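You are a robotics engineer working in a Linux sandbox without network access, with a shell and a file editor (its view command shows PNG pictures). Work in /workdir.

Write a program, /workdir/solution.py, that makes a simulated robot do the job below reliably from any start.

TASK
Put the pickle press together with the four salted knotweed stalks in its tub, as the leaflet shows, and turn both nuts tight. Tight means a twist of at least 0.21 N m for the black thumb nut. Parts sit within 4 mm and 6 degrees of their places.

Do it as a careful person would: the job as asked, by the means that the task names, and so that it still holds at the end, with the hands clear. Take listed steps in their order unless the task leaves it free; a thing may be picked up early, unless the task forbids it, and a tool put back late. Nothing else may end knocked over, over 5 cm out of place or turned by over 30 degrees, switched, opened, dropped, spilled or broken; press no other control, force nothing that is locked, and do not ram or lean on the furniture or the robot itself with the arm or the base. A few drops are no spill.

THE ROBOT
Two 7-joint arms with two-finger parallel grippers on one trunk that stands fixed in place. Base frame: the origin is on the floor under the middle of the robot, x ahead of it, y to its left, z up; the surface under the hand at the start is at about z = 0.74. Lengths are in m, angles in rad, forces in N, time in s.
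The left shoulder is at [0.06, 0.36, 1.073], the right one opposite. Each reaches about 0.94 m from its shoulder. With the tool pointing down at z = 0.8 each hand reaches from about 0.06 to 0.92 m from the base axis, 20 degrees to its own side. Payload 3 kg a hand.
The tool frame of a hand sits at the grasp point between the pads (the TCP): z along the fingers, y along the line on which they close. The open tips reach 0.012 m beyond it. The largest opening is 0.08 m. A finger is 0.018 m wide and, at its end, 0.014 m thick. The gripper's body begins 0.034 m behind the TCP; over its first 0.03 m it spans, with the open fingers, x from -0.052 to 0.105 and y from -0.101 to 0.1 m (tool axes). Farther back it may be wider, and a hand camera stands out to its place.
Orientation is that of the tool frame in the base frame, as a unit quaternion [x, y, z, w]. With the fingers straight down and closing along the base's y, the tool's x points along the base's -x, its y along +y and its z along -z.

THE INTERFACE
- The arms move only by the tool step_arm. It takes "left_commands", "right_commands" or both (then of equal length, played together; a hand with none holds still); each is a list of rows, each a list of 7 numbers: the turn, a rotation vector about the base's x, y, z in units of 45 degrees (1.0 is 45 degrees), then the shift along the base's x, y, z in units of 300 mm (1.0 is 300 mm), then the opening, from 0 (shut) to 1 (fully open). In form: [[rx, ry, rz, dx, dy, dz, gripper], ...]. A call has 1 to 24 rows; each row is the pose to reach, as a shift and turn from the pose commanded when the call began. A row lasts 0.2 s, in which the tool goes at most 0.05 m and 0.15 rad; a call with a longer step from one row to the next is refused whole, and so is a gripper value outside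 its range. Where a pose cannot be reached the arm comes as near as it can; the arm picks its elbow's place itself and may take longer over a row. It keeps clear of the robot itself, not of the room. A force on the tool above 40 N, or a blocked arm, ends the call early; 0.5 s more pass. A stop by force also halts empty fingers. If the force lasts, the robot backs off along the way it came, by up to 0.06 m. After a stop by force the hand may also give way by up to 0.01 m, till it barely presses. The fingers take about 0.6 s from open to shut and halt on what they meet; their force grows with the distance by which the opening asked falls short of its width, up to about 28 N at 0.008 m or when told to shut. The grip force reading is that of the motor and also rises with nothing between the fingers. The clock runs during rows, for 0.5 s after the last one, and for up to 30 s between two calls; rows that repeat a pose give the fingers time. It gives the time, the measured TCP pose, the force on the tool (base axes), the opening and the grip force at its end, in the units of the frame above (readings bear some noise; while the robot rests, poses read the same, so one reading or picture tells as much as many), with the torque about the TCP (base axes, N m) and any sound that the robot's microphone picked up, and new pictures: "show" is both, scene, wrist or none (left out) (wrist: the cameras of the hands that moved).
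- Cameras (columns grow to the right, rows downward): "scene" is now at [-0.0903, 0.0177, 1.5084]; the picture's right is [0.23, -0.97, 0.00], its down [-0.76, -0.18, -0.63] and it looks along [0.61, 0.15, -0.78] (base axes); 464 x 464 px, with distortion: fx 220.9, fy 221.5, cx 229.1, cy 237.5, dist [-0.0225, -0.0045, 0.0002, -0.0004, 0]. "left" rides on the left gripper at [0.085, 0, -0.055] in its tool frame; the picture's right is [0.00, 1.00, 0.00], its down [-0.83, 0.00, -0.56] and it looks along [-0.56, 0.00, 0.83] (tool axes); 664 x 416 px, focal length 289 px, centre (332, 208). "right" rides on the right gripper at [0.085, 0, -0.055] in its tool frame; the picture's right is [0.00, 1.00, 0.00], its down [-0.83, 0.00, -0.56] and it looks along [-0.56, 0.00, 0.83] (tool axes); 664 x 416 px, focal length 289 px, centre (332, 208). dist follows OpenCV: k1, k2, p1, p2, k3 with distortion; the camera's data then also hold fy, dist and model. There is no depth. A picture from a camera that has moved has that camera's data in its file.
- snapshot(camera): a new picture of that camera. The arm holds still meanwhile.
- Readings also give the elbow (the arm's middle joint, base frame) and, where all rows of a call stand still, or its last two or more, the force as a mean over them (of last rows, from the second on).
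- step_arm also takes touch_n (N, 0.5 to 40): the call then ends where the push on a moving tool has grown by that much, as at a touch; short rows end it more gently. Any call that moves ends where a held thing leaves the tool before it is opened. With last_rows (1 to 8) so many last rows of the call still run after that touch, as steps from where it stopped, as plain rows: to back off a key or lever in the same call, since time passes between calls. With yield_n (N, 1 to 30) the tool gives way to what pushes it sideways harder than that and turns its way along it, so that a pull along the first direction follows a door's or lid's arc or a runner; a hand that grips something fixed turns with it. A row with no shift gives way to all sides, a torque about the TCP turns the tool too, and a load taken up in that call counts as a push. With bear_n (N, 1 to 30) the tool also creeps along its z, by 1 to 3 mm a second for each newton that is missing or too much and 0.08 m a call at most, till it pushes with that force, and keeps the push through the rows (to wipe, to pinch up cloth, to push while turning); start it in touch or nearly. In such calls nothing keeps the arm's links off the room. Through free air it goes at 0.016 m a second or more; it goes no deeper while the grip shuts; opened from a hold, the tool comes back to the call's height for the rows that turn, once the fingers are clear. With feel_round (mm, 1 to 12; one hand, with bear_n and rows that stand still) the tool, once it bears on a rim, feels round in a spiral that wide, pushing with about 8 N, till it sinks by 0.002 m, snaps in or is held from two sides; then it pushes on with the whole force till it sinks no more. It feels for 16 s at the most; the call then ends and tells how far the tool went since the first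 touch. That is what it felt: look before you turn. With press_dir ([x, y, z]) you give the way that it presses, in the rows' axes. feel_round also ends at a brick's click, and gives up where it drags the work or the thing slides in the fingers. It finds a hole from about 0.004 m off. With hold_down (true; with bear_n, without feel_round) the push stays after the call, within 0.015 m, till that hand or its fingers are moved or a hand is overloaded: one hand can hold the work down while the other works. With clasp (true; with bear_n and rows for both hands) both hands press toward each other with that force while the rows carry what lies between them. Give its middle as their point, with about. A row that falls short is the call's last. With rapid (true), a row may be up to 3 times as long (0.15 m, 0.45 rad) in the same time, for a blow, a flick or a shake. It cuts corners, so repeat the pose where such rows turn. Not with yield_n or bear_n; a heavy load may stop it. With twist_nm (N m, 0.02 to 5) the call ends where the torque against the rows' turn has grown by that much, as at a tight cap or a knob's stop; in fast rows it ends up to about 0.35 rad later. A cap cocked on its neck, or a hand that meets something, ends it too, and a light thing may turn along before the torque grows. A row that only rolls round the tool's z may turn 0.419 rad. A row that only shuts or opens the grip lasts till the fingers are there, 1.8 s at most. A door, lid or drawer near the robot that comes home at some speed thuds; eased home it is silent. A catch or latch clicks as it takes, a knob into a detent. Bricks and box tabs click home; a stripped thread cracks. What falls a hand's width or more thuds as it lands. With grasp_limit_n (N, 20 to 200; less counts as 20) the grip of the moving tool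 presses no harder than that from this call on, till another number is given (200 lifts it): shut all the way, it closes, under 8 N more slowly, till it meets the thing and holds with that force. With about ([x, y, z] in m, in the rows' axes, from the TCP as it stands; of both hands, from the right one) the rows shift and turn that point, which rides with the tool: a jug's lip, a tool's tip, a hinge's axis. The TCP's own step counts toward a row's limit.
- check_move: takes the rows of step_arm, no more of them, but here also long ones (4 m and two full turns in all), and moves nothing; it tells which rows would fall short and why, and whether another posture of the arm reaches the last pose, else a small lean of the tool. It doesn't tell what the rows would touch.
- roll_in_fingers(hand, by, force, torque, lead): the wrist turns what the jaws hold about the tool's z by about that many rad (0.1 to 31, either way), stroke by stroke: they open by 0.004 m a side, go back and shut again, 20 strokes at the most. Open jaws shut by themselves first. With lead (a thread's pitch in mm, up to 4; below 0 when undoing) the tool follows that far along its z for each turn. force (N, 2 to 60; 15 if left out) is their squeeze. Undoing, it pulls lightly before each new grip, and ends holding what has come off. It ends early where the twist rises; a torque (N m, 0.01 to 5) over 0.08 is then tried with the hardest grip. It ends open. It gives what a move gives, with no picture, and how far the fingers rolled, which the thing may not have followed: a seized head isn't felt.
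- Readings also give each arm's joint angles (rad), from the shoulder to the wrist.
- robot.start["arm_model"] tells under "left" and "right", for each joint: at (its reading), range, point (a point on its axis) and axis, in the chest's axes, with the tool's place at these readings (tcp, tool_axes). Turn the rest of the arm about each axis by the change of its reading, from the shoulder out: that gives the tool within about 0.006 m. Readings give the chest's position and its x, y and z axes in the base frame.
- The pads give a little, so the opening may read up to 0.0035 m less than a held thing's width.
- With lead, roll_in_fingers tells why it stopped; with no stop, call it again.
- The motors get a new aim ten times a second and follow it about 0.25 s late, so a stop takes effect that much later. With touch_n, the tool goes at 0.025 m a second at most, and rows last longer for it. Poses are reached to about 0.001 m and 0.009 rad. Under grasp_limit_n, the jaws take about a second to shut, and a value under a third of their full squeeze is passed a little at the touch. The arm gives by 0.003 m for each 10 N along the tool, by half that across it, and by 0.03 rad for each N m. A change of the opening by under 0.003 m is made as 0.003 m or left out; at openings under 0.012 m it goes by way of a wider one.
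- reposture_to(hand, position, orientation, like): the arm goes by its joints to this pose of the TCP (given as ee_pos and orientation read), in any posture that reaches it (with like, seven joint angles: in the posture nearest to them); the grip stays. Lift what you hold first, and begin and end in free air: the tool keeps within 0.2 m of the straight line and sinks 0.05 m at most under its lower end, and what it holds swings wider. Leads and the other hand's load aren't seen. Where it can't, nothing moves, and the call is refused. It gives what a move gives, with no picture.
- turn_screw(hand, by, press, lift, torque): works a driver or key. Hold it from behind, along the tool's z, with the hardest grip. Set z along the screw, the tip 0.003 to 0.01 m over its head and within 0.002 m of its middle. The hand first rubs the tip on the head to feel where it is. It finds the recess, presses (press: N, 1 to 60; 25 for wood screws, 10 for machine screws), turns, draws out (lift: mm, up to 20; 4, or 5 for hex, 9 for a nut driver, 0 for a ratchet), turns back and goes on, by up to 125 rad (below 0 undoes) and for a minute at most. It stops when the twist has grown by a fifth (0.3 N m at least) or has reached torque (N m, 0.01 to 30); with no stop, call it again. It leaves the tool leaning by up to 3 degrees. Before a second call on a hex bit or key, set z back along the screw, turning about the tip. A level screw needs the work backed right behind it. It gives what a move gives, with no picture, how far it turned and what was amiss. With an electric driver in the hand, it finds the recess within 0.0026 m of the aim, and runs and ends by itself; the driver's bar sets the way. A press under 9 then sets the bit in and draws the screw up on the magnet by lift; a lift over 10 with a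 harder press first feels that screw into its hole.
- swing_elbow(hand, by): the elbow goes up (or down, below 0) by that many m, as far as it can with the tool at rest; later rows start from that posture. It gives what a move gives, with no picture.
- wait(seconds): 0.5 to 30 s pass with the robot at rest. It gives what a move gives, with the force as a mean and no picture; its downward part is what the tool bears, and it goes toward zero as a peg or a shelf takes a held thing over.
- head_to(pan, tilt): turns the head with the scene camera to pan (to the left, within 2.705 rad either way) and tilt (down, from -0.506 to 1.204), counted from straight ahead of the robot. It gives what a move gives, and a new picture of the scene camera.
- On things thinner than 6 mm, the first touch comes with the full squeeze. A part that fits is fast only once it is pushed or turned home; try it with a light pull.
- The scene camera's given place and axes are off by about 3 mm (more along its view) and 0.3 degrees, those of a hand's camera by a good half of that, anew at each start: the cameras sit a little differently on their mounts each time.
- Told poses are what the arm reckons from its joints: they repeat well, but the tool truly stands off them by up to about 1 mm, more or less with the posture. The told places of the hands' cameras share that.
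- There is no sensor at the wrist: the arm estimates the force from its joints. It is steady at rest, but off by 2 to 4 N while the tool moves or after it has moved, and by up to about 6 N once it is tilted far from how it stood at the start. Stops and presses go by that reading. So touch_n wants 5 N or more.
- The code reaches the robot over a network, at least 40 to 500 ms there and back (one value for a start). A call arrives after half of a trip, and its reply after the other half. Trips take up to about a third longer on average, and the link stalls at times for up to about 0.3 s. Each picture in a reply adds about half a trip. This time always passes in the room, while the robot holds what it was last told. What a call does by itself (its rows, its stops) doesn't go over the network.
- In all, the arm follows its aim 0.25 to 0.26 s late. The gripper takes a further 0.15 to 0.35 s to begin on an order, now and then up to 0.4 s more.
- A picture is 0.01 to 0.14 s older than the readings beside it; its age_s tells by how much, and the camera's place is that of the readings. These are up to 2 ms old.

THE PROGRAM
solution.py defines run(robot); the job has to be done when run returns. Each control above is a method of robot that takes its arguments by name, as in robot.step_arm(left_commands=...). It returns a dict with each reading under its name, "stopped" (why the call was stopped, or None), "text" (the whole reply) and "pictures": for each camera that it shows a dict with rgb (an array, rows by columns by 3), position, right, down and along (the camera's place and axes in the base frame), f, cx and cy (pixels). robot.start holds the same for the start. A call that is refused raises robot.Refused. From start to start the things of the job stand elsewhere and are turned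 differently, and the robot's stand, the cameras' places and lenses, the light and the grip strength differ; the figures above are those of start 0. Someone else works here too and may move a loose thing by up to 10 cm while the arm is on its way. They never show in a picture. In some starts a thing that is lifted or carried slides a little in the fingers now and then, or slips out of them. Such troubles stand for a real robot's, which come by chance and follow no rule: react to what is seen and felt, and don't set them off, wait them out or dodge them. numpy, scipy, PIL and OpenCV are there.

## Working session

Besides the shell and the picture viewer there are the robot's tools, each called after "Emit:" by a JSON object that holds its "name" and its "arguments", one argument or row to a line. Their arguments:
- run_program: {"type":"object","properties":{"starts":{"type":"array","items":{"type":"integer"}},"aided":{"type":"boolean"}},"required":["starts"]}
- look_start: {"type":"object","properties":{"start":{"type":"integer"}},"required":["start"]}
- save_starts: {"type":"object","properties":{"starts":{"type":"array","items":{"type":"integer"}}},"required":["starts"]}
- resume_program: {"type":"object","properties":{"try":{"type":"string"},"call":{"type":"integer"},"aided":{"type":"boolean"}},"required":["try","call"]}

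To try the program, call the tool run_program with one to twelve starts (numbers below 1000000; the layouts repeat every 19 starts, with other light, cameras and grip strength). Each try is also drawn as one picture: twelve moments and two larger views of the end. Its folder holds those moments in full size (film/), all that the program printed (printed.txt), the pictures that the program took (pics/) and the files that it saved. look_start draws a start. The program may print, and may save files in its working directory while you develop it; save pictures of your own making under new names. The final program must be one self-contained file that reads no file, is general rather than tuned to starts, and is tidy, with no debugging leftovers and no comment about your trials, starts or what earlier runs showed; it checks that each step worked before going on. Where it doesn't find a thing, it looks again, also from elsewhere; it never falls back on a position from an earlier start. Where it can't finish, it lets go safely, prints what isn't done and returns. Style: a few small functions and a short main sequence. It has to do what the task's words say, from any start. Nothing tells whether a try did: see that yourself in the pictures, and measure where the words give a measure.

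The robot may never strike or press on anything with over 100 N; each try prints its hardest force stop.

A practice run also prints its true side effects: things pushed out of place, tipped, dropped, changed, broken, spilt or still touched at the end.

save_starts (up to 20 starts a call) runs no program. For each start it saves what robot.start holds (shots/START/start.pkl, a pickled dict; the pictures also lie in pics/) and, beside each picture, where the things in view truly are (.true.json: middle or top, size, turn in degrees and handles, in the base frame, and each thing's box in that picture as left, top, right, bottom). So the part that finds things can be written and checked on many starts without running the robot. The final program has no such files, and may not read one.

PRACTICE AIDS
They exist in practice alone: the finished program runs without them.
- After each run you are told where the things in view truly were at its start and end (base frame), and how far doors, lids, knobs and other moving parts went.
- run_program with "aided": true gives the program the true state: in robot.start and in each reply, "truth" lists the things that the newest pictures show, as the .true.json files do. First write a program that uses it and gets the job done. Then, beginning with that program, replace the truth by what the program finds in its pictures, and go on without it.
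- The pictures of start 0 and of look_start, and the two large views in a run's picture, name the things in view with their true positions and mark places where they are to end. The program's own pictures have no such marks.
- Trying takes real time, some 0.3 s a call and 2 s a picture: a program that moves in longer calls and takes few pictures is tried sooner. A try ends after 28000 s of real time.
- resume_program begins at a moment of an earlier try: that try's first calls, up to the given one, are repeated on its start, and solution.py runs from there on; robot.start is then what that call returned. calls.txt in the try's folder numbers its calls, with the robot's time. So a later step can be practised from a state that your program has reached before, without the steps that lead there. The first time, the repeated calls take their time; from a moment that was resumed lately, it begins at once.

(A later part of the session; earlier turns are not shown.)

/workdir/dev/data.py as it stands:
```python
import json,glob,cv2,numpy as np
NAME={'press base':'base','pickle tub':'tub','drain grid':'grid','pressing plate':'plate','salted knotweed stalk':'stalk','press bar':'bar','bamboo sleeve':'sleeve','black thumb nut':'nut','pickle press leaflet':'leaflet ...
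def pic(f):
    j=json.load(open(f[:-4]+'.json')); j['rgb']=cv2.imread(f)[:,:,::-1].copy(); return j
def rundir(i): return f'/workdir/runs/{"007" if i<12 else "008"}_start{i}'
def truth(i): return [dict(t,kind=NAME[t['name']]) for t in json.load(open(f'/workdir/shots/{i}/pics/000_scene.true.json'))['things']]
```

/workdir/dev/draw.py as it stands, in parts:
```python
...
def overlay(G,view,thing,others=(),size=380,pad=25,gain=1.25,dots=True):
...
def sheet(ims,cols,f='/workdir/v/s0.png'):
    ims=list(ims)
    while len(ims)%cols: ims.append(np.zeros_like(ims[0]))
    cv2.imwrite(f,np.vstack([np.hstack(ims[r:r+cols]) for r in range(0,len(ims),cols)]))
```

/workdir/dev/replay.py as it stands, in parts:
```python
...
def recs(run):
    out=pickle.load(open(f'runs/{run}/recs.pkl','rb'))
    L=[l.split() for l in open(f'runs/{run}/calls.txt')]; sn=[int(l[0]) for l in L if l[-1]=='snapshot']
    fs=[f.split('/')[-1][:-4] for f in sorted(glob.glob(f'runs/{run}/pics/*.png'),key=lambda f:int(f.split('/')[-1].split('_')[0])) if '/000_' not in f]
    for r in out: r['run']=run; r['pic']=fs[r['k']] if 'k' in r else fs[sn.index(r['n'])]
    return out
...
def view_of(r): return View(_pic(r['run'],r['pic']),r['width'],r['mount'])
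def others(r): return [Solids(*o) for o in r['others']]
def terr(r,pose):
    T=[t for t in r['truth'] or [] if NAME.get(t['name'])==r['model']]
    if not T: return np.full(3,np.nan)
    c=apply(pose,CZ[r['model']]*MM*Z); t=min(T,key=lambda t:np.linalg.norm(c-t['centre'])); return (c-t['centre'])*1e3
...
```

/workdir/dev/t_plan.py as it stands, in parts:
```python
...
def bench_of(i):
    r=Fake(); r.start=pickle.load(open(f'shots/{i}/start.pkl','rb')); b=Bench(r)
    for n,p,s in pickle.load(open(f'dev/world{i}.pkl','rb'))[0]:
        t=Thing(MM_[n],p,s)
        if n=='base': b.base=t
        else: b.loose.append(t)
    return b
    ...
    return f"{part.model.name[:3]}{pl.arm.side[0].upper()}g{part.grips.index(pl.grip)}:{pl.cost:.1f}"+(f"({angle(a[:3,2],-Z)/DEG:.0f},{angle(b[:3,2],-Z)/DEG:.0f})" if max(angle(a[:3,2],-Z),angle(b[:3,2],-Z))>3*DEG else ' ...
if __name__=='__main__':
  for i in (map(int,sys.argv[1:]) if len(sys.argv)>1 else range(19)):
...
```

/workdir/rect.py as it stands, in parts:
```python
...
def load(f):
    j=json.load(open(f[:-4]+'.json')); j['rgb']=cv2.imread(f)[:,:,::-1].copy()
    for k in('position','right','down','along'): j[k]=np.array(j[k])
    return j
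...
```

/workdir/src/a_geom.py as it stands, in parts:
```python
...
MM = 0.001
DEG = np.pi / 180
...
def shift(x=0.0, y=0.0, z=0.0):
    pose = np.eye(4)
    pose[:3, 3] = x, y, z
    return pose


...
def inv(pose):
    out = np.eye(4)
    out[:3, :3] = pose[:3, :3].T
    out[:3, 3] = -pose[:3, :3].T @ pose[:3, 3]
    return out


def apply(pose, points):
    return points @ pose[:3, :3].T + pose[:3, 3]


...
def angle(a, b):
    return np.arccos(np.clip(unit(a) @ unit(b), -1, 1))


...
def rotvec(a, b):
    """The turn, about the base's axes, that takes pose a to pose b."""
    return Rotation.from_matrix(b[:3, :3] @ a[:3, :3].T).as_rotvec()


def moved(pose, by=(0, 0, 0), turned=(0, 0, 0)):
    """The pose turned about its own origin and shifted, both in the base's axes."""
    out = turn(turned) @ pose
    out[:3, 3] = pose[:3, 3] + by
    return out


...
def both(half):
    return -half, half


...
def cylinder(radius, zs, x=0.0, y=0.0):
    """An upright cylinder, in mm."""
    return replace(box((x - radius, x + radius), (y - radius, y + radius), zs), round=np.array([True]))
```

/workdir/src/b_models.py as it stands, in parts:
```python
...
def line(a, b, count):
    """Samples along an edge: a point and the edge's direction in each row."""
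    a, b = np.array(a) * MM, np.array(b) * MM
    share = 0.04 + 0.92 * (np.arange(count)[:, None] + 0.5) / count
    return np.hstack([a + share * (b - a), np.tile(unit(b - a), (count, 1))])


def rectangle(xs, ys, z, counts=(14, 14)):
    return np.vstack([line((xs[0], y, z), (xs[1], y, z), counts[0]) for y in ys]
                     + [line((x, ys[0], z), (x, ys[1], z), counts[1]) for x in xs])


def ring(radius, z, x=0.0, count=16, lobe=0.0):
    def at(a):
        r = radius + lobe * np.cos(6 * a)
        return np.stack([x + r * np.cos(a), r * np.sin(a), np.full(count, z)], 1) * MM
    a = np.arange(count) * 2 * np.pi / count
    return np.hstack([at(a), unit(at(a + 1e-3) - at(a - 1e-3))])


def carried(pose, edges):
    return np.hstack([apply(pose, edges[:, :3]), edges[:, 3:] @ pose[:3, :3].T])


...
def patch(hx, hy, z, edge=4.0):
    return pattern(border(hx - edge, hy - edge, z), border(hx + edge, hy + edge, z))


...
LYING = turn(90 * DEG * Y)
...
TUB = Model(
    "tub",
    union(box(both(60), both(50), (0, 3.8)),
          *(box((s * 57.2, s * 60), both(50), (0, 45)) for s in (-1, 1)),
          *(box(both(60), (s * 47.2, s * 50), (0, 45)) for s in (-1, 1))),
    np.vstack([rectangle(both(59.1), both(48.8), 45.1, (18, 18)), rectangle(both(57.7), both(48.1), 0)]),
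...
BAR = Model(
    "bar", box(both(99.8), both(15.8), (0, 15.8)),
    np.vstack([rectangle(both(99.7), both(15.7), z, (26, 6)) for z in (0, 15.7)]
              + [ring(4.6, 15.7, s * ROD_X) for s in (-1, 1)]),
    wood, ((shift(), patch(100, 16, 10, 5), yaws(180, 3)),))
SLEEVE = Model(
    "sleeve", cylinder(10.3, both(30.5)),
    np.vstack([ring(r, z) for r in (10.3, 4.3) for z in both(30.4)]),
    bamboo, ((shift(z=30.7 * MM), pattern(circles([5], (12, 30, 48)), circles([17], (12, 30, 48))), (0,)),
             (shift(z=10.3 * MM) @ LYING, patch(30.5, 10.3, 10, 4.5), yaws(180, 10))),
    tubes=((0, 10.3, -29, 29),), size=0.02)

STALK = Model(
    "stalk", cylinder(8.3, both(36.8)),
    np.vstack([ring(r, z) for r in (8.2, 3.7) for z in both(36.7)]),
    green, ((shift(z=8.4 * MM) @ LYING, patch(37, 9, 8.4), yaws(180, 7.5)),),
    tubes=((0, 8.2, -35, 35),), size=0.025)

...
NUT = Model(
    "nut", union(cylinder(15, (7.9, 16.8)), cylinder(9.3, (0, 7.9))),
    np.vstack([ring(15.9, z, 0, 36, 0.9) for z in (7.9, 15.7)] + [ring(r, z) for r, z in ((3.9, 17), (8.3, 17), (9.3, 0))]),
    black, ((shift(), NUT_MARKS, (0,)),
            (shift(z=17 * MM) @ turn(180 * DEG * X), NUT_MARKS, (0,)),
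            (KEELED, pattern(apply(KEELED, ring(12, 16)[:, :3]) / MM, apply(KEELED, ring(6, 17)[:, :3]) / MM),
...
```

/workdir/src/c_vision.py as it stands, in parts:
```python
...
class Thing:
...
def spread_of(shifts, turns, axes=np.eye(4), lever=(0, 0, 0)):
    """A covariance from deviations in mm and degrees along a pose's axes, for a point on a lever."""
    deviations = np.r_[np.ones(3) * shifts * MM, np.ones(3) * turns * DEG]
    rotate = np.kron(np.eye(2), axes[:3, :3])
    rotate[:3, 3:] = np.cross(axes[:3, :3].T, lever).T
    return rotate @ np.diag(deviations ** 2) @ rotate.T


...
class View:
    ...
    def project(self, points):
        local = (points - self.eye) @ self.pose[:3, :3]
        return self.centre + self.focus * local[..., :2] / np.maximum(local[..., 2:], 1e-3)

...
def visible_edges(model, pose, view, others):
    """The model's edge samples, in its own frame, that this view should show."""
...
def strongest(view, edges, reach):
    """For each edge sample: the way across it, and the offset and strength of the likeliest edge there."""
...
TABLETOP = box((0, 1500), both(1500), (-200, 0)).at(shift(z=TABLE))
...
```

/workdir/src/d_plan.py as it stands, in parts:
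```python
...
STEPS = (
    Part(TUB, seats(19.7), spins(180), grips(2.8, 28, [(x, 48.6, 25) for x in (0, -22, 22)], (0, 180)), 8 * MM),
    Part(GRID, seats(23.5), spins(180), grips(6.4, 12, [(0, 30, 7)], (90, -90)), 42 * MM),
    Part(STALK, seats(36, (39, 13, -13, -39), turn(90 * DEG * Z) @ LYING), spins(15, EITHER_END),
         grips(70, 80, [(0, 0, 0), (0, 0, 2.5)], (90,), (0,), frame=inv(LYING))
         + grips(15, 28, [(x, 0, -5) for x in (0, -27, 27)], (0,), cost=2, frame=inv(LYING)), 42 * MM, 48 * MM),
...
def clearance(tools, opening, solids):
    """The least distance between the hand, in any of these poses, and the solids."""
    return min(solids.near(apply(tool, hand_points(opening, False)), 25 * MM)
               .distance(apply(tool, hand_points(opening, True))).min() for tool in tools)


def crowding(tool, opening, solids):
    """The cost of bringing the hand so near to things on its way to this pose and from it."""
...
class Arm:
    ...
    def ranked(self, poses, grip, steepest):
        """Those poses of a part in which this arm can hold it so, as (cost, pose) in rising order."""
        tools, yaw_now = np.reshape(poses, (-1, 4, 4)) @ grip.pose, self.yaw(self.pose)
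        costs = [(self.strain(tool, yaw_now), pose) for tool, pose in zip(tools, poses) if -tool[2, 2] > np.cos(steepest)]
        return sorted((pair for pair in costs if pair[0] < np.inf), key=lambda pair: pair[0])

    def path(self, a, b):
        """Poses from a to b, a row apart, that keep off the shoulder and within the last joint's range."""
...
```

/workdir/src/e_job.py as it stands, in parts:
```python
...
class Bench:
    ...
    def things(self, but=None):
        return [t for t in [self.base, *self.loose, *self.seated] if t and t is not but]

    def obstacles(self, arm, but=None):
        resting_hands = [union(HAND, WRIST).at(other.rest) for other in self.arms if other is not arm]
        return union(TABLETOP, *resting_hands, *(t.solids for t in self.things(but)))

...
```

```bash
cd /workdir && (sed -n '33,36p;232,234p;331,332p;362,365p' runs/009_start0/log.txt; grep -E "^\[20[5-6] " runs/009_start1/log.txt) | sed -E 's/^(\[[^]]*\]).*\} (T .*)$/\1 \2/' ; grep -E "^\[33 " runs/009_start0/log.txt | cut -c100-600;  grep -E "^\[(184|185) " runs/009_start1/log.txt | sed -E 's/^(\[[^]]*\]).*\} (T .*)$/\1 \2/'; grep -c "touch_n': 6} stopped" runs/009_start?/log.txt; grep "touch_n': 6} stopped" runs/009_start1/log.txt | sed -E 's/^(\[[^]]*\]).*\} (T .*)$/\1 \2/'
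```

```text
[33 48s] T -0.15 F [-0.5, -0.3, -0.6] w 0.0028 q7 0.705 z 0.802
[34 49s] T -0.07 F [-1.0, -1.3, 1.6] w 0.0028 q7 0.707 z 0.8017
[35 61s] T 0.02 F [0.6, 0.9, 1.3] w 0.0028 q7 0.672 z 0.797
[36 62s] T 0.1 F [0.6, 0.5, 1.5] w 0.0028 q7 0.67 z 0.797
[197 283s] T 0.06 F [-0.1, 1.3, -1.0] w 0.0189 q7 0.323 z 0.8739
[198 285s] T 0.08 F [-0.9, 0.6, -0.1] w 0.0189 q7 0.342 z 0.8533
[199 286s] T 0.0 F [-0.2, 0.5, -1.2] w 0.0189 q7 0.344 z 0.8494
[293 460s] T -0.06 F [-0.6, 0.6, 1.7] w 0.02 q7 0.255 z 0.9191
[294 461s] T -0.03 F [0.2, 0.9, 1.1] w 0.02 q7 0.255 z 0.9191
[319 513s] T 0.15 F [0.0, 0.7, 0.2] w 0.0315 q7 1.007 z 0.8499
[320 514s] T 0.14 F [0.1, 0.7, -0.2] w 0.0315 q7 1.007 z 0.8498
[321 520s] T 0.21 F [-0.2, 2.1, -0.4] w 0.0316 q7 1.051 z 0.8376
[322 522s] T 0.19 F [0.5, 1.6, -0.6] w 0.0316 q7 1.051 z 0.8376
[205 224s] T 0.11 F [1.5, 0.2, 0.4] w 0.0199 q7 0.223 z 0.8973
[206 225s] T 0.08 F [0.4, 1.1, 0.7] w 0.0199 q7 0.223 z 0.8972
ch {"left joints allow a turn about the tool's z of": [5.061, -2.269], 'stopped in row 1 (left hand)': "the force on the tool changed by as much as was asked; the commanded pose now lies on the row's line, as far along as the tool got"} T -0.15 F [-0.5, -0.3, -0.6] w 0.0028 q7 0.705 z 0.802
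[184 200s] T 0.14 F [0.2, -0.7, 0.1] w 0.0189 q7 0.504 z 0.9203
[185 205s] T 0.09 F [-0.3, 0.4, 1.2] w 0.0189 q7 0.634 z 0.8234
[185 205s]  insert True lift 2.0 from d[-0.4 -0.2 97.7] r[-0.1  0.2  0.1] to d[0.1 0.1 0.8] r[-0.2  0.1 -0.2]
runs/009_start0/log.txt:20
runs/009_start1/log.txt:12
[33 40s] T -0.02 F [1.0, 0.3, 0.9] w 0.0029 q7 0.67 z 0.7976
[55 62s] T 0.07 F [-0.3, -1.1, 2.3] w 0.0062 q7 -0.522 z 0.7842
[164 178s] T 0.0 F [0.3, -1.7, 0.3] w 0.0234 q7 0.778 z 0.8161
[185 205s] T 0.09 F [-0.3, 0.4, 1.2] w 0.0189 q7 0.634 z 0.8234
[197 217s] T 0.03 F [0.3, 0.8, -1.7] w 0.0199 q7 0.045 z 0.8099
[205 224s] T 0.11 F [1.5, 0.2, 0.4] w 0.0199 q7 0.223 z 0.8973
[206 225s] T 0.08 F [0.4, 1.1, 0.7] w 0.0199 q7 0.223 z 0.8972
[231 262s] T 0.1 F [0.8, -1.0, -1.4] w 0.0315 q7 -1.854 z 0.8372
[232 262s] T 0.12 F [-1.6, 1.1, -1.5] w 0.0315 q7 -1.854 z 0.8372
[255 284s] T 0.17 F [0.2, 2.2, 0.3] w 0.0279 q7 -1.22 z 0.8634
[256 284s] T 0.18 F [-0.3, 2.0, 0.5] w 0.0279 q7 -1.222 z 0.8634
[281 315s] T 0.07 F [-2.1, -2.7, -0.1] w 0.0278 q7 0.354 z 0.8629
```

```bash
cd /workdir && cat > /tmp/a.py <<'E'
exec(open('dev/replay.py').read())
R=recs('009_start0')+recs('009_start1')
S=[r for r in R if r['model']=='tub']
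for i,r in enumerate(S): print(i,r['run'][-1],r['n'],r['pic'],f"{r['width']:.3f} m{r['match']:.2f}",terr(r,r['pose']).round(1),terr(r,r['out']).round(1),len(r['others']))
ims=[]
for i,d in ((2,0),(2,1),(11,0),(11,1)):
    r=S[i]
    ims.append(draw.overlay(globals(),view_of(r),Thing(TUB,r['pose'],None,r['match']),others(r),size=750,pad=8,dots=d,gain=1.2))
draw.sheet(ims,2)
E
python3 /tmp/a.py
```

```text
0 0 18 022_left 0.028 m0.70 [-0.1 -1.6  1.2] [-0.6 -0.1  1.1] 15
1 0 18 022_left 0.028 m0.36 [-0.1 -1.6  1.2] [ 1.4 -1.8  1.1] 15
2 0 27 033_left 0.003 m0.39 [-0.4 -0.6  0.2] [-0.9 -0.5 -0.1] 0
3 0 27 033_left 0.003 m0.47 [-0.4 -0.6  0.2] [-2.  -0.2  0.9] 0
4 0 29 035_left 0.003 m0.50 [-1.3  0.3  1.1] [-1.3  0.3  1.1] 0
5 0 29 035_left 0.003 m0.55 [-1.3  0.3  1.1] [-1.9  0.5  1.1] 0
6 0 40 049_left 0.028 m0.48 [ 6.6 -1.1  0. ] [3.2 1.2 0.5] 15
7 1 18 021_left 0.028 m0.79 [ 0.  -0.8  0.6] [-0.1 -0.6  0.6] 15
8 1 18 021_left 0.028 m0.43 [ 0.  -0.8  0.6] [2.  7.4 0.4] 15
9 1 27 032_left 0.003 m0.60 [ 1.4 -0.6 -1.3] [ 1.2 -0.5 -1.2] 0
10 1 27 032_left 0.003 m0.65 [ 1.4 -0.6 -1.3] [ 3.6 -1.4 -1.8] 0
11 1 29 034_left 0.003 m0.58 [ 0.7 -0.6 -0.9] [ 0.5 -0.5 -0.9] 0
12 1 29 034_left 0.003 m0.61 [ 0.7 -0.6 -0.9] [-0.2  0.7  0.9] 0
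13 1 37 043_left 0.028 m0.80 [ 0.3  0.3 -0.7] [ 0.8  0.1 -0.4] 15
```

View /workdir/v/s0.png

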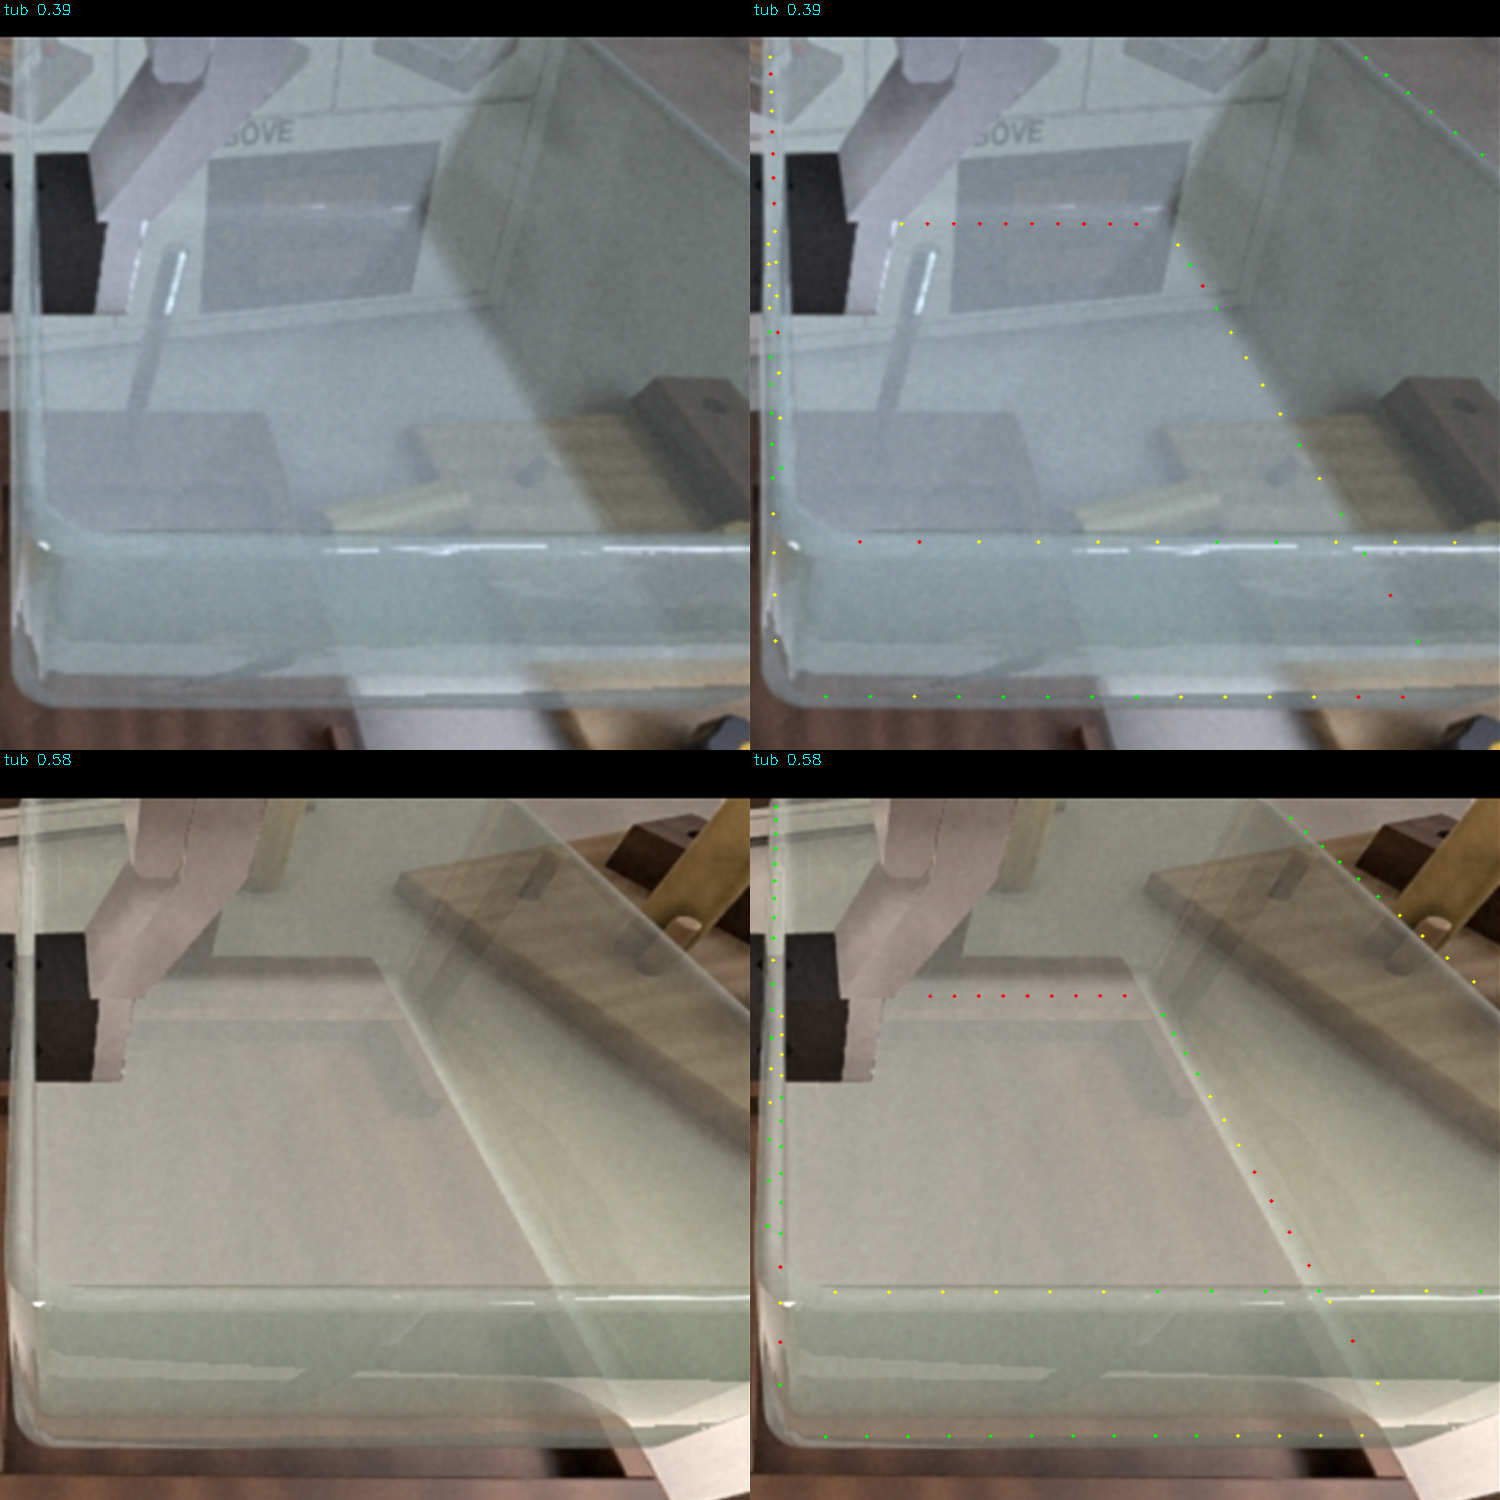

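```bash
cd /workdir && cat > dev/calib.py <<'E'
exec(open('dev/replay.py').read())
def all_edges(model,pose,view):
    eye=apply(inv(pose),view.eye)/MM; edges=[model.edges]
    for x,radius,bottom,top in model.tubes:
        toward=np.arctan2(eye[1],eye[0]-x)
        for a in toward+np.array([-1,1])*np.arccos(min(1,radius/np.hypot(eye[0]-x,eye[1]))):
            at=x+radius*np.cos(a),radius*np.sin(a); edges.append(line((*at,bottom),(*at,top),16))
    return np.vstack(edges)
def calib(make,p0,items,iters=6,sig=None):
    """items: (view,pose,spread,others)"""
    p=np.array(p0,float); poses=[it[1] for it in items]; n=len(p); sig=np.ones(n) if sig is None else np.array(sig)
    for it in range(iters):
        m=make(p); ms=[make(p+0.01*e) for e in np.eye(n)]
        H=np.diag(1/sig**2); g=-(p-p0)/sig**2; keep=[]; mm=[]
        for k,(view,pose0,spread,oth) in enumerate(items):
            pose=poses[k]; E=all_edges(m,pose,view); V=visible_edges(m,pose,view,oth)
            mask=(np.abs(E[:,None,:3]-V[None,:,:3]).sum(2)<1e-9).any(1) if len(V) else np.zeros(len(E),bool)
            if mask.sum()<12: keep.append(None); continue
            w=carried(pose,E[mask]); pts=w[:,:3]; reach=4 if it<2 else 3
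            across,off,st=strongest(view,w,reach); px=view.project(pts)
            J=((view.project(pts+1e-5*np.eye(3)[:,None])-px)*across).sum(2).T/1e-5; J=np.hstack([J,np.cross(pts-pose[:3,3],J)])
            P=np.array([((view.project(apply(pose,all_edges(q,pose,view)[mask][:,:3]))-px)*across).sum(1)/0.01 for q in ms]).T
            W=st/(1+(off/(0.3*reach))**2)**2; T=np.linalg.inv(spread)
            s=np.r_[pose[:3,3]-pose0[:3,3],rotvec(pose0,pose)]
            A=np.linalg.inv(T+(J.T*W)@J); B=(J.T*W)@P; b=(J.T*W)@off-T@s
            H+=(P.T*W)@P-B.T@A@B; g+=(P.T*W)@off-B.T@A@b; keep.append((A,B,b)); mm.append((st/(1+(off/1.2)**2)).mean())
        dp=np.linalg.solve(H,g); p=p+dp
        for k,x in enumerate(keep):
            if x: c=x[0]@(x[2]-x[1]@dp); poses[k]=moved(poses[k],c[:3],c[3:])
    print('p',p.round(2),'sd',np.sqrt(np.diag(np.linalg.inv(H))).round(2),'match',np.mean(mm).round(3))
    d=np.array([(a[:3,3]-it[1][:3,3])*1e3 for a,it in zip(poses,items)]); print('dz',d[:,2].round(1))
    return p,poses
def uniq(R,name):
    out={}
    for r in R:
        if r['model']==name: out.setdefault((r['run'],r['n']),r)
    return list(out.values())
def at_truth(r,pose):
    e=terr(r,pose); return moved(pose,-e*MM)
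E
cat > /tmp/a.py <<'E'
exec(open('dev/calib.py').read())
R=recs('009_start0')+recs('009_start1')
it=[(view_of(r),at_truth(r,r['out']),spread_of((0.8,0.8,0.5),(0.7,0.7,2)),others(r)) for r in uniq(R,'sleeve')]
mk=lambda p:replace(SLEEVE,solids=cylinder(p[0]-.2,both(p[3]-.1)),edges=np.vstack([ring(r,s*z) for r,z in((p[1],p[3]),(p[2],p[4])) for s in(-1,1)]),tubes=((0,p[0],-29,29),))
calib(mk,[10.3,10.0,4.6,30.5,30.5],it)
it=[(view_of(r),at_truth(r,r['out']),spread_of((0.8,0.8,0.5),(0.7,0.7,2)),others(r)) for r in uniq(R,'stalk')]
mk=lambda p:replace(STALK,solids=cylinder(p[0]-.2,both(p[3]-.1)),edges=np.vstack([ring(r,s*z) for r,z in((p[1],p[3]),(p[2],p[3])) for s in(-1,1)]),tubes=((0,p[0],-35,35),))
calib(mk,[8.3,8.2,3.7,36.7],it)
it=[(view_of(r),at_truth(r,r['out']),spread_of((0.8,0.8,0.5),(0.7,0.7,5)),others(r)) for r in uniq(R,'nut')]
mk=lambda p:replace(NUT,edges=np.vstack([ring(p[0], z, 0, 36, p[1]) for z in (p[2], p[3])] + [ring(r, z) for r, z in ((p[4], p[5]), (p[6], p[7]), (p[8], p[9]))]))
calib(mk,[15.9,.9,7.9,15.7,3.9,17,8.3,17,9.3,0],it,sig=[.5]*10)
it=[(view_of(r),at_truth(r,r['out']),spread_of((0.8,0.8,0.5),(0.7,0.7,5)),others(r)) for r in uniq(R,'bar')]
mk=lambda p:replace(BAR,edges=np.vstack([rectangle(both(p[0]), both(p[1]), z, (26, 6)) for z in (p[2], p[3])]+ [ring(p[4], p[3], s * p[5]) for s in (-1, 1)]))
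calib(mk,[99.7,15.7,0,15.7,4.6,83],it,sig=[.5]*6)
E
python3 /tmp/a.py
```

```text
p [10.51 10.44  4.43 30.13 30.88] sd [0.02 0.04 0.04 0.08 0.09] match 0.903
dz [ 0.2  0.4  0.5  0.1 -0.2 -0.3 -0.2 -0.2 -0.1  0.2  0.2  0.1 -0.  -0.
 -0.4 -0.  -0.2  0.1  0.1  0.2]
p [ 8.4   8.61  3.7  36.59] sd [0.02 0.11 1.   0.06] match 0.848
dz [ 0.2  0.3  0.2  0.3 -0.  -0.1  0.2  0.1 -0.   0.1  0.1  0.3  0.   0.1
 -0.2  0.3  0.1  0.  -0.3  0.3 -0.4 -0.1 -0.6  0.  -0.2 -0.3  0.1 -0.1
 -0.2 -0.3 -0.3  0. ]
p [15.91  0.89  8.05 16.03  4.07 17.3   8.35 17.18  9.35  0.22] sd [0.03 0.02 0.16 0.15 0.03 0.15 0.03 0.15 0.33 0.37] match 0.858
dz [ 0.4 -0.   0.2  0.4  0.5 -0.   0.2  0.4  0.3  0.1  0.5  0.1  0.1 -0.
 -0.1  0.3 -0.3 -0.  -0.2 -0.5 -0.5 -0.1 -0.  -0.2  0.  -0.4 -0.1  0.1]
p [99.69 15.85  0.   15.62  4.61 82.98] sd [0.35 0.06 0.5  0.28 0.06 0.25] match 0.864
dz [ 0.2  0.1  0.   0.3 -0.2 -0.3 -0.1 -0.2]
```

```bash
cd /workdir && python3 - <<'E'
import re
p='src/b_models.py'; s=open(p).read()
s=s.replace('''"sleeve", cylinder(10.3, both(30.5)),
    np.vstack([ring(r, z) for r in (10.3, 4.3) for z in both(30.4)]),''','''"sleeve", cylinder(10.4, both(30.2)),
    np.vstack([ring(r, s * z) for r, z in ((10.4, 30.2), (4.4, 30.8)) for s in (-1, 1)]),''')
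s=s.replace("(shift(z=10.3 * MM) @ LYING, patch(30.5, 10.3, 10, 4.5)","(shift(z=10.4 * MM) @ LYING, patch(30.5, 10.4, 10, 4.5)").replace("tubes=((0, 10.3, -29, 29),)","tubes=((0, 10.5, -29, 29),)")
s=s.replace('''cylinder(8.3, both(36.8)),
    np.vstack([ring(r, z) for r in (8.2, 3.7) for z in both(36.7)]),''','''cylinder(8.4, both(36.7)),
    np.vstack([ring(r, z) for r in (8.4, 3.7) for z in both(36.6)]),''').replace("tubes=((0, 8.2, -35, 35),)","tubes=((0, 8.4, -35, 35),)")
s=s.replace("for z in (7.9, 15.7)] + [ring(r, z) for r, z in ((3.9, 17), (8.3, 17), (9.3, 0))]","for z in (8, 16)] + [ring(r, z) for r, z in ((4, 17.2), (8.3, 17.2), (9.3, 0))]")
s=s.replace("rectangle(both(99.7), both(15.7), z, (26, 6))","rectangle(both(99.7), both(15.8), z, (26, 6))")
open(p,'w').write(s)
E
python3 dev/t_det.py 2>&1 | cut -c1-200; python3 dev/t_plan.py 10 11 0 14 7 9 2
```

```text
0 6.7s 
1 5.9s 
2 5.8s nut e[ 1. -0.  3.] yaw13 tilt51/51 m0.77
3 5.8s leaflet e[ 1. -2.  3.] yaw-0 tilt1/0 m0.84
4 6.0s board e[-1.  3. -0.] yaw0 tilt0/0 m0.82
5 5.6s board e[-1. -5. -0.] yaw-0 tilt0/0 m0.87
6 6.4s 
7 6.1s 
8 6.4s leaflet e[ 3. -1.  1.] yaw-1 tilt1/0 m0.81
9 6.6s board e[-1.  3. -0.] yaw0 tilt0/0 m0.68
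10 6.5s leaflet e[-0. -1.  3.] yaw-0 tilt2/0 m0.76
11 7.0s tub e[-4. -2.  5.] yaw-1 tilt3/0 m0.71 | stalk e[ 2. -1. -5.] yaw0 tilt1/8 m0.88
12 5.9s leaflet e[-0. -1.  3.] yaw0 tilt2/0 m0.83 | nut e[ 1.  0. -0.] yaw-0 tilt3/0 m0.93
13 5.7s 
14 6.9s leaflet e[ 2. -1.  1.] yaw-1 tilt1/0 m0.83
15 6.1s tub e[-0.  1. -4.] yaw-0 tilt8/8 m0.74
16 6.4s leaflet e[ 3. -2.  1.] yaw0 tilt1/0 m0.74
17 6.4s tub e[-2.  1.  2.] yaw-0 tilt5/0 m0.63
18 7.0s grid e[-2. -3.  3.] yaw1 tilt5/9 m0.83 | tub e[ 3.  3. -5.] yaw-1 tilt2/5 m0.61
[0.24816819 0.11302568 0.27264207]
leaflet med [ 1.1 -0.8  2.  -0.1] mad [0.9 0.5 0.6 0.2] match [0.7  0.77 0.84] merit [0. 0. 0.] false [0. 0. 0.]
board med [-0.6  0.5 -0.   0. ] mad [0.6 0.9 0.  0.1] match [0.68 0.77 0.96] merit [0. 0. 0.] false [0. 0. 0.]
tray med [-0.2 -0.4 -0.   0.1] mad [0.6 0.4 0.1 0.2] match [0.77 0.92 0.97] merit [0. 0. 0.] false [0. 0. 0.]
base med [-0.  -0.4 -0.1  0. ] mad [0.4 0.6 0.1 0.2] match [0.63 0.73 0.78] merit [0. 0. 0.] false [0. 0. 0.]
plate med [-0.3 -0.1  0.1 -0.1] mad [0.5 0.3 0.3 0.2] match [0.76 0.86 0.94] merit [0. 0. 0.] false [0. 0. 0.]
bar med [-0.1 -0.   0.1  0. ] mad [0.4 0.3 0.1 0.2] match [0.68 0.87 0.91] merit [0. 0. 0.] false [0. 0. 0.]
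grid med [-0.2 -0.4  0.1  0.2] mad [0.5 0.5 0.3 0.3] match [0.82 0.95 0.98] merit [0. 0. 0.] false [0. 0. 0.]
tub med [0.  0.4 0.5 0. ] mad [0.9 0.9 0.7 0.2] match [0.61 0.76 0.87] merit [0. 0. 0.] false [0. 0. 0.]
stalk med [ 0.1  0.  -0.2 -0.1] mad [0.4 0.5 0.2 0.2] match [0.7  0.81 0.96] merit [0. 0. 0.] false [0. 0. 0.]
nut med [-0.  -0.1  0.5  0.1] mad [0.5 0.4 0.1 0.9] match [0.67 0.87 0.93] merit [0. 0. 0.] false [0. 0. 0.]
sleeve med [-0.1 -0.1 -0.8  0. ] mad [0.6 0.3 0.1 0. ] match [0.65 0.86 0.91] merit [0. 0. 0.] false [0. 0. 0.]
10 11s tubLg0:0.3(6,0) griLg0:2.2(5,0) staRg0:2.4 staRg0:2.4 staRg0:2.5 stalk NONE plaRg0:0.3 sleRg0:0.9 sleeve NONE barRg0:0.3 nutRg0:0.1 nutRg2:0.8(12,12)
11 8s tubLg0:0.3(3,0) griLg0:1.7 staLg0:2.3 staLg0:2.3 staLg0:2.8(8,0) stalk NONE plaLg0:0.3 sleRg0:0.9 sleRg1:1.0(12,12) barRg0:0.4 nutRg0:0.1 nutRg0:0.4
0 9s tubLg0:0.2 griLg0:1.5 staLg0:2.3 staLg0:2.3 staLg0:2.3 staLg0:2.5(6,0) plaLg0:0.1 sleRg0:0.9 VIA-sleRg7:9.0(42,48) sleLg0:0.9 barRg0:0.9 nutRg0:0.1 nutRg0:0.2
14 9s tubLg5:1.4 griLg0:1.9 staLg0:2.6 staLg0:2.7 staLg0:3.4(15,0) staRg1:4.0 plaRg0:0.4 sleRg0:1.0 VIA-sleRg7:8.1(42,48) sleLg0:0.9 barRg0:0.4 nutRg0:0.1 nutRg0:0.2
7 9s tubLg0:0.2 griLg0:1.5 staLg0:2.3 staLg0:2.3 staLg0:2.4 staLg14:6.0(12,12) plaLg0:0.1 sleRg0:0.9 sleRg0:0.9 barRg0:0.3 nutRg0:0.1 nutRg0:0.2
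9 9s tubLg0:0.3 griLg0:1.7 staLg0:2.4 staLg1:3.8(15,0) staLg0:2.6 staLg2:5.0(0,15) plaLg0:0.3 sleRg0:0.9 sleRg0:1.0 barRg0:0.4 nutRg0:0.1 nutLg0:0.1
2 8s tubLg0:0.3 griLg2:2.6(12,12) staLg0:2.4 staLg0:2.4 staLg0:2.4 staRg0:2.5 plaRg0:0.5 sleRg0:0.9 sleRg0:0.9 barRg0:0.5 nutRg0:0.1 nutLg6:3.6(26,25)
```

```bash
cd /workdir && python3 - <<'E'
import cv2,numpy as np,json
ims=[]
for i in (10,11):
    for h,n in (('left','001'),('right','001')):
        ims.append(cv2.imread(f'runs/007_start{i}/pics/{n}_{h}.png'))
    for t in json.load(open(f'shots/{i}/pics/000_scene.true.json'))['things']:
        if 'stalk' in t['name'] or 'sleeve' in t['name'] or 'leaf' in t['name'] or 'base' in t['name']: print(i,t['name'][-6:],t['centre'],t['yaw'],t['tilt'])
cv2.imwrite('v/s0.png',np.vstack([np.hstack(ims[:2]),np.hstack(ims[2:])]))
E
```

```text
10 s base [0.363, -0.098, 0.798] -170.0 0
10  stalk [0.491, -0.208, 0.748] -1.0 0
10  stalk [0.414, 0.128, 0.757] -91.0 5
10  stalk [0.548, 0.031, 0.748] -75.0 0
10  stalk [0.373, 0.003, 0.748] 144.0 8
10 sleeve [0.553, -0.359, 0.75] -92.0 90
10 sleeve [0.428, -0.278, 0.78] -94.0 0
10 eaflet [0.713, -0.101, 0.873] -94.0 0
11 s base [0.557, -0.01, 0.798] 177.0 0
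11  stalk [0.576, 0.234, 0.757] -87.0 5
11  stalk [0.604, 0.235, 0.757] -87.0 5
11  stalk [0.681, 0.254, 0.757] -134.0 8
11  stalk [0.677, 0.136, 0.753] 71.0 13
11 sleeve [0.646, -0.165, 0.78] 170.0 0
11 sleeve [0.565, -0.168, 0.78] -87.0 0
11 eaflet [0.842, 0.01, 0.873] -95.0 0
```

View /workdir/v/s0.png

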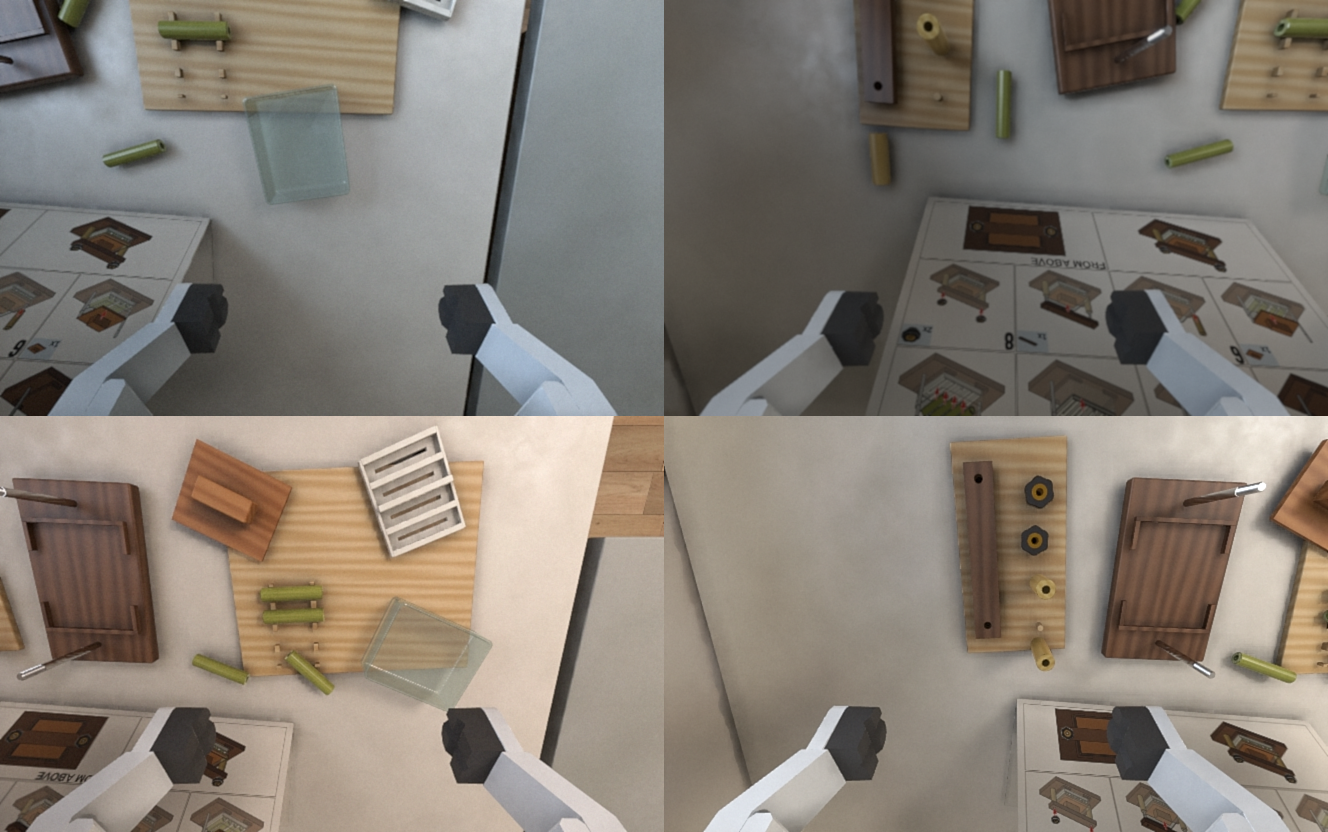

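```bash
cd /workdir && cat > /tmp/a.py <<'E'
import sys; sys.path[:0]=['dev']; sys.argv=sys.argv[:1]
exec(open('dev/t_plan.py').read().split("if __name__")[0])
def why(i,k,xy):
    b=bench_of(i); part=STEPS[k]
    for p in STEPS[:k]:
        for s in p.seats: b.seated.append(Thing(p.model,b.base.pose@s,None))
        b.loose=[t for t in b.loose if t.model is not p.model]
    th=min((t for t in b.loose if t.model is part.model),key=lambda t:np.linalg.norm(t.pose[:2,3]-xy))
    b.loose=[t for t in b.loose if t.model is not part.model or t is th]
    print('layout',i,part.model.name,th.pose[:3,3].round(3),th.pose[:3,2].round(2))
    for arm in b.arms:
        for gi,g in enumerate(part.grips):
            st=arm.ranked([th.pose@t for t in part.alike],g,55*DEG)
            best=[]
            for c,p in st:
                tool=p@g.pose
                rs=[(clearance([tool],g.opening,t.solids),t.model.name) for t in b.things()]+[(clearance([tool],g.opening,TABLETOP),'table')]
                best.append((min(rs)[0],min(rs)[1],angle(tool[:3,2],-Z)/DEG,c,crowding(tool,g.opening,b.obstacles(arm))))
            if best: r=max(best); print(' ',arm.side,gi,len(st),f'{r[0]*1e3:.1f} {r[1]} lean {r[2]:.0f} strain {r[3]:.1f} crowd {r[4]:.1f} rank {best.index(r)}')
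why(10,2,(.373,0)); why(11,2,(.68,.25)); why(11,2,(.677,.136)); why(10,4,(.55,-.36))
E
python3 /tmp/a.py | awk '/^layout/ || $4>-3'
```

```text
layout 10 stalk [0.373 0.004 0.748] [-0.81  0.59  0.  ]
  left 2 14 -1.4 tub lean 0 strain 0.6 crowd inf rank 3
  left 3 14 -1.2 tub lean 12 strain 0.3 crowd inf rank 0
  left 4 14 -1.2 tub lean 12 strain 0.8 crowd inf rank 3
  left 5 14 -1.4 tub lean 25 strain 1.0 crowd inf rank 0
  left 6 14 -1.4 tub lean 25 strain 1.6 crowd inf rank 3
  left 7 14 -1.3 tub lean 0 strain 0.1 crowd inf rank 0
  left 8 14 -1.1 tub lean 12 strain 0.3 crowd inf rank 0
  left 9 14 -1.3 tub lean 12 strain 0.3 crowd inf rank 0
  left 10 14 -0.6 tub lean 25 strain 1.0 crowd inf rank 0
  left 11 14 -1.4 tub lean 25 strain 1.0 crowd inf rank 0
  left 12 14 -1.3 tub lean 0 strain 0.6 crowd inf rank 3
  left 13 14 -1.3 tub lean 12 strain 0.9 crowd inf rank 3
  left 14 14 -1.1 tub lean 12 strain 0.8 crowd inf rank 3
  left 15 14 -2.5 grid lean 25 strain 1.6 crowd inf rank 3
  left 16 14 -0.6 tub lean 25 strain 1.5 crowd inf rank 3
  right 2 14 -1.4 tub lean 0 strain 0.4 crowd inf rank 1
  right 3 14 -1.2 tub lean 12 strain 0.7 crowd inf rank 1
  right 4 14 -1.2 tub lean 12 strain 0.5 crowd inf rank 0
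  right 5 13 -1.4 tub lean 25 strain 1.5 crowd inf rank 1
  right 6 14 -1.4 tub lean 25 strain 1.2 crowd inf rank 0
  right 7 14 -1.3 tub lean 0 strain 0.4 crowd inf rank 1
  right 8 14 -1.1 tub lean 12 strain 0.7 crowd inf rank 1
  right 9 14 -1.3 tub lean 12 strain 0.6 crowd inf rank 1
  right 10 12 -0.6 tub lean 25 strain 1.5 crowd inf rank 1
  right 11 14 -1.4 tub lean 25 strain 1.3 crowd inf rank 1
  right 12 14 -1.3 tub lean 0 strain 0.3 crowd inf rank 0
  right 13 14 -1.3 tub lean 12 strain 0.5 crowd inf rank 0
  right 14 14 -1.1 tub lean 12 strain 0.5 crowd inf rank 0
  right 15 14 -2.5 grid lean 25 strain 1.2 crowd inf rank 0
  right 16 14 -0.6 tub lean 25 strain 1.2 crowd inf rank 0
layout 11 stalk [0.683 0.253 0.752] [0.69 0.72 0.01]
  left 0 7 -2.8 pickling board lean 27 strain 2.3 crowd inf rank 4
  left 1 7 -2.2 pickling board lean 33 strain 1.7 crowd inf rank 3
  left 2 14 -2.9 pickling board lean 12 strain 0.8 crowd inf rank 3
  left 3 13 -2.7 pickling board lean 17 strain 0.8 crowd inf rank 2
  left 4 13 -2.7 pickling board lean 17 strain 0.9 crowd inf rank 3
  left 5 13 -2.7 pickling board lean 28 strain 1.5 crowd inf rank 1
  left 6 13 -2.7 pickling board lean 28 strain 1.5 crowd inf rank 1
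  left 7 13 -1.8 leaflet lean 12 strain 1.0 crowd inf rank 5
  left 8 13 -1.6 pickling board lean 12 strain 0.8 crowd inf rank 2
  left 9 14 -1.8 leaflet lean 17 strain 1.0 crowd inf rank 3
  left 10 12 -1.9 leaflet lean 27 strain 2.9 crowd inf rank 8
  left 11 13 -1.1 leaflet lean 28 strain 1.6 crowd inf rank 3
  left 12 13 -1.8 leaflet lean 12 strain 0.9 crowd inf rank 5
  left 13 14 -1.8 leaflet lean 17 strain 0.9 crowd inf rank 2
  left 14 13 -1.6 pickling board lean 12 strain 0.7 crowd inf rank 1
  left 15 13 -1.1 leaflet lean 28 strain 1.5 crowd inf rank 2
  left 16 12 -1.9 leaflet lean 27 strain 2.8 crowd inf rank 8
layout 11 stalk [0.677 0.135 0.752] [0.33 0.94 0.13]
  left 0 12 3.2 table lean 15 strain 1.3 crowd 0.4 rank 4
  left 1 12 3.3 stalk lean 15 strain 1.3 crowd 0.4 rank 4
  left 2 12 5.4 table lean 8 strain 0.5 crowd 0.1 rank 0
  left 3 12 5.4 leaflet lean 5 strain 0.4 crowd 0.1 rank 0
  left 4 12 5.6 stalk lean 19 strain 1.0 crowd 0.0 rank 2
  left 5 10 1.1 leaflet lean 18 strain 0.9 crowd 2.3 rank 0
  left 6 11 5.6 stalk lean 32 strain 2.1 crowd 0.0 rank 2
  left 7 12 0.3 pickling board lean 8 strain 0.4 crowd inf rank 0
  left 8 12 1.7 leaflet lean 5 strain 0.4 crowd 1.3 rank 0
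  left 9 12 3.9 table lean 5 strain 0.7 crowd 0.3 rank 0
  left 10 8 -1.4 leaflet lean 18 strain 0.9 crowd inf rank 0
  left 11 11 3.5 table lean 18 strain 1.1 crowd 0.4 rank 0
  left 12 12 2.0 table lean 8 strain 0.5 crowd 1.0 rank 0
  left 13 12 3.9 table lean 5 strain 0.4 crowd 0.3 rank 0
  left 14 12 2.3 table lean 19 strain 1.0 crowd 0.8 rank 2
  left 15 11 3.5 table lean 18 strain 0.8 crowd 0.4 rank 0
  left 16 10 2.7 table lean 32 strain 2.2 crowd 1.1 rank 4
  right 0 8 2.8 tub lean 8 strain 2.7 crowd 0.6 rank 3
  right 1 8 3.0 tub lean 18 strain 2.2 crowd 0.5 rank 0
  right 2 4 -1.2 tub lean 8 strain 2.6 crowd inf rank 1
  right 3 6 -0.9 tub lean 19 strain 2.1 crowd inf rank 1
  right 7 4 -0.8 tub lean 8 strain 1.9 crowd inf rank 1
  right 8 5 -2.6 grid lean 19 strain 1.7 crowd inf rank 1
  right 13 5 0.6 pickling board lean 19 strain 2.7 crowd inf rank 1
layout 10 sleeve [ 0.552 -0.359  0.75 ] [ 1.   -0.03  0.  ]
  right 11 6 2.4 table lean 42 strain 3.3 crowd 0.7 rank 1
```

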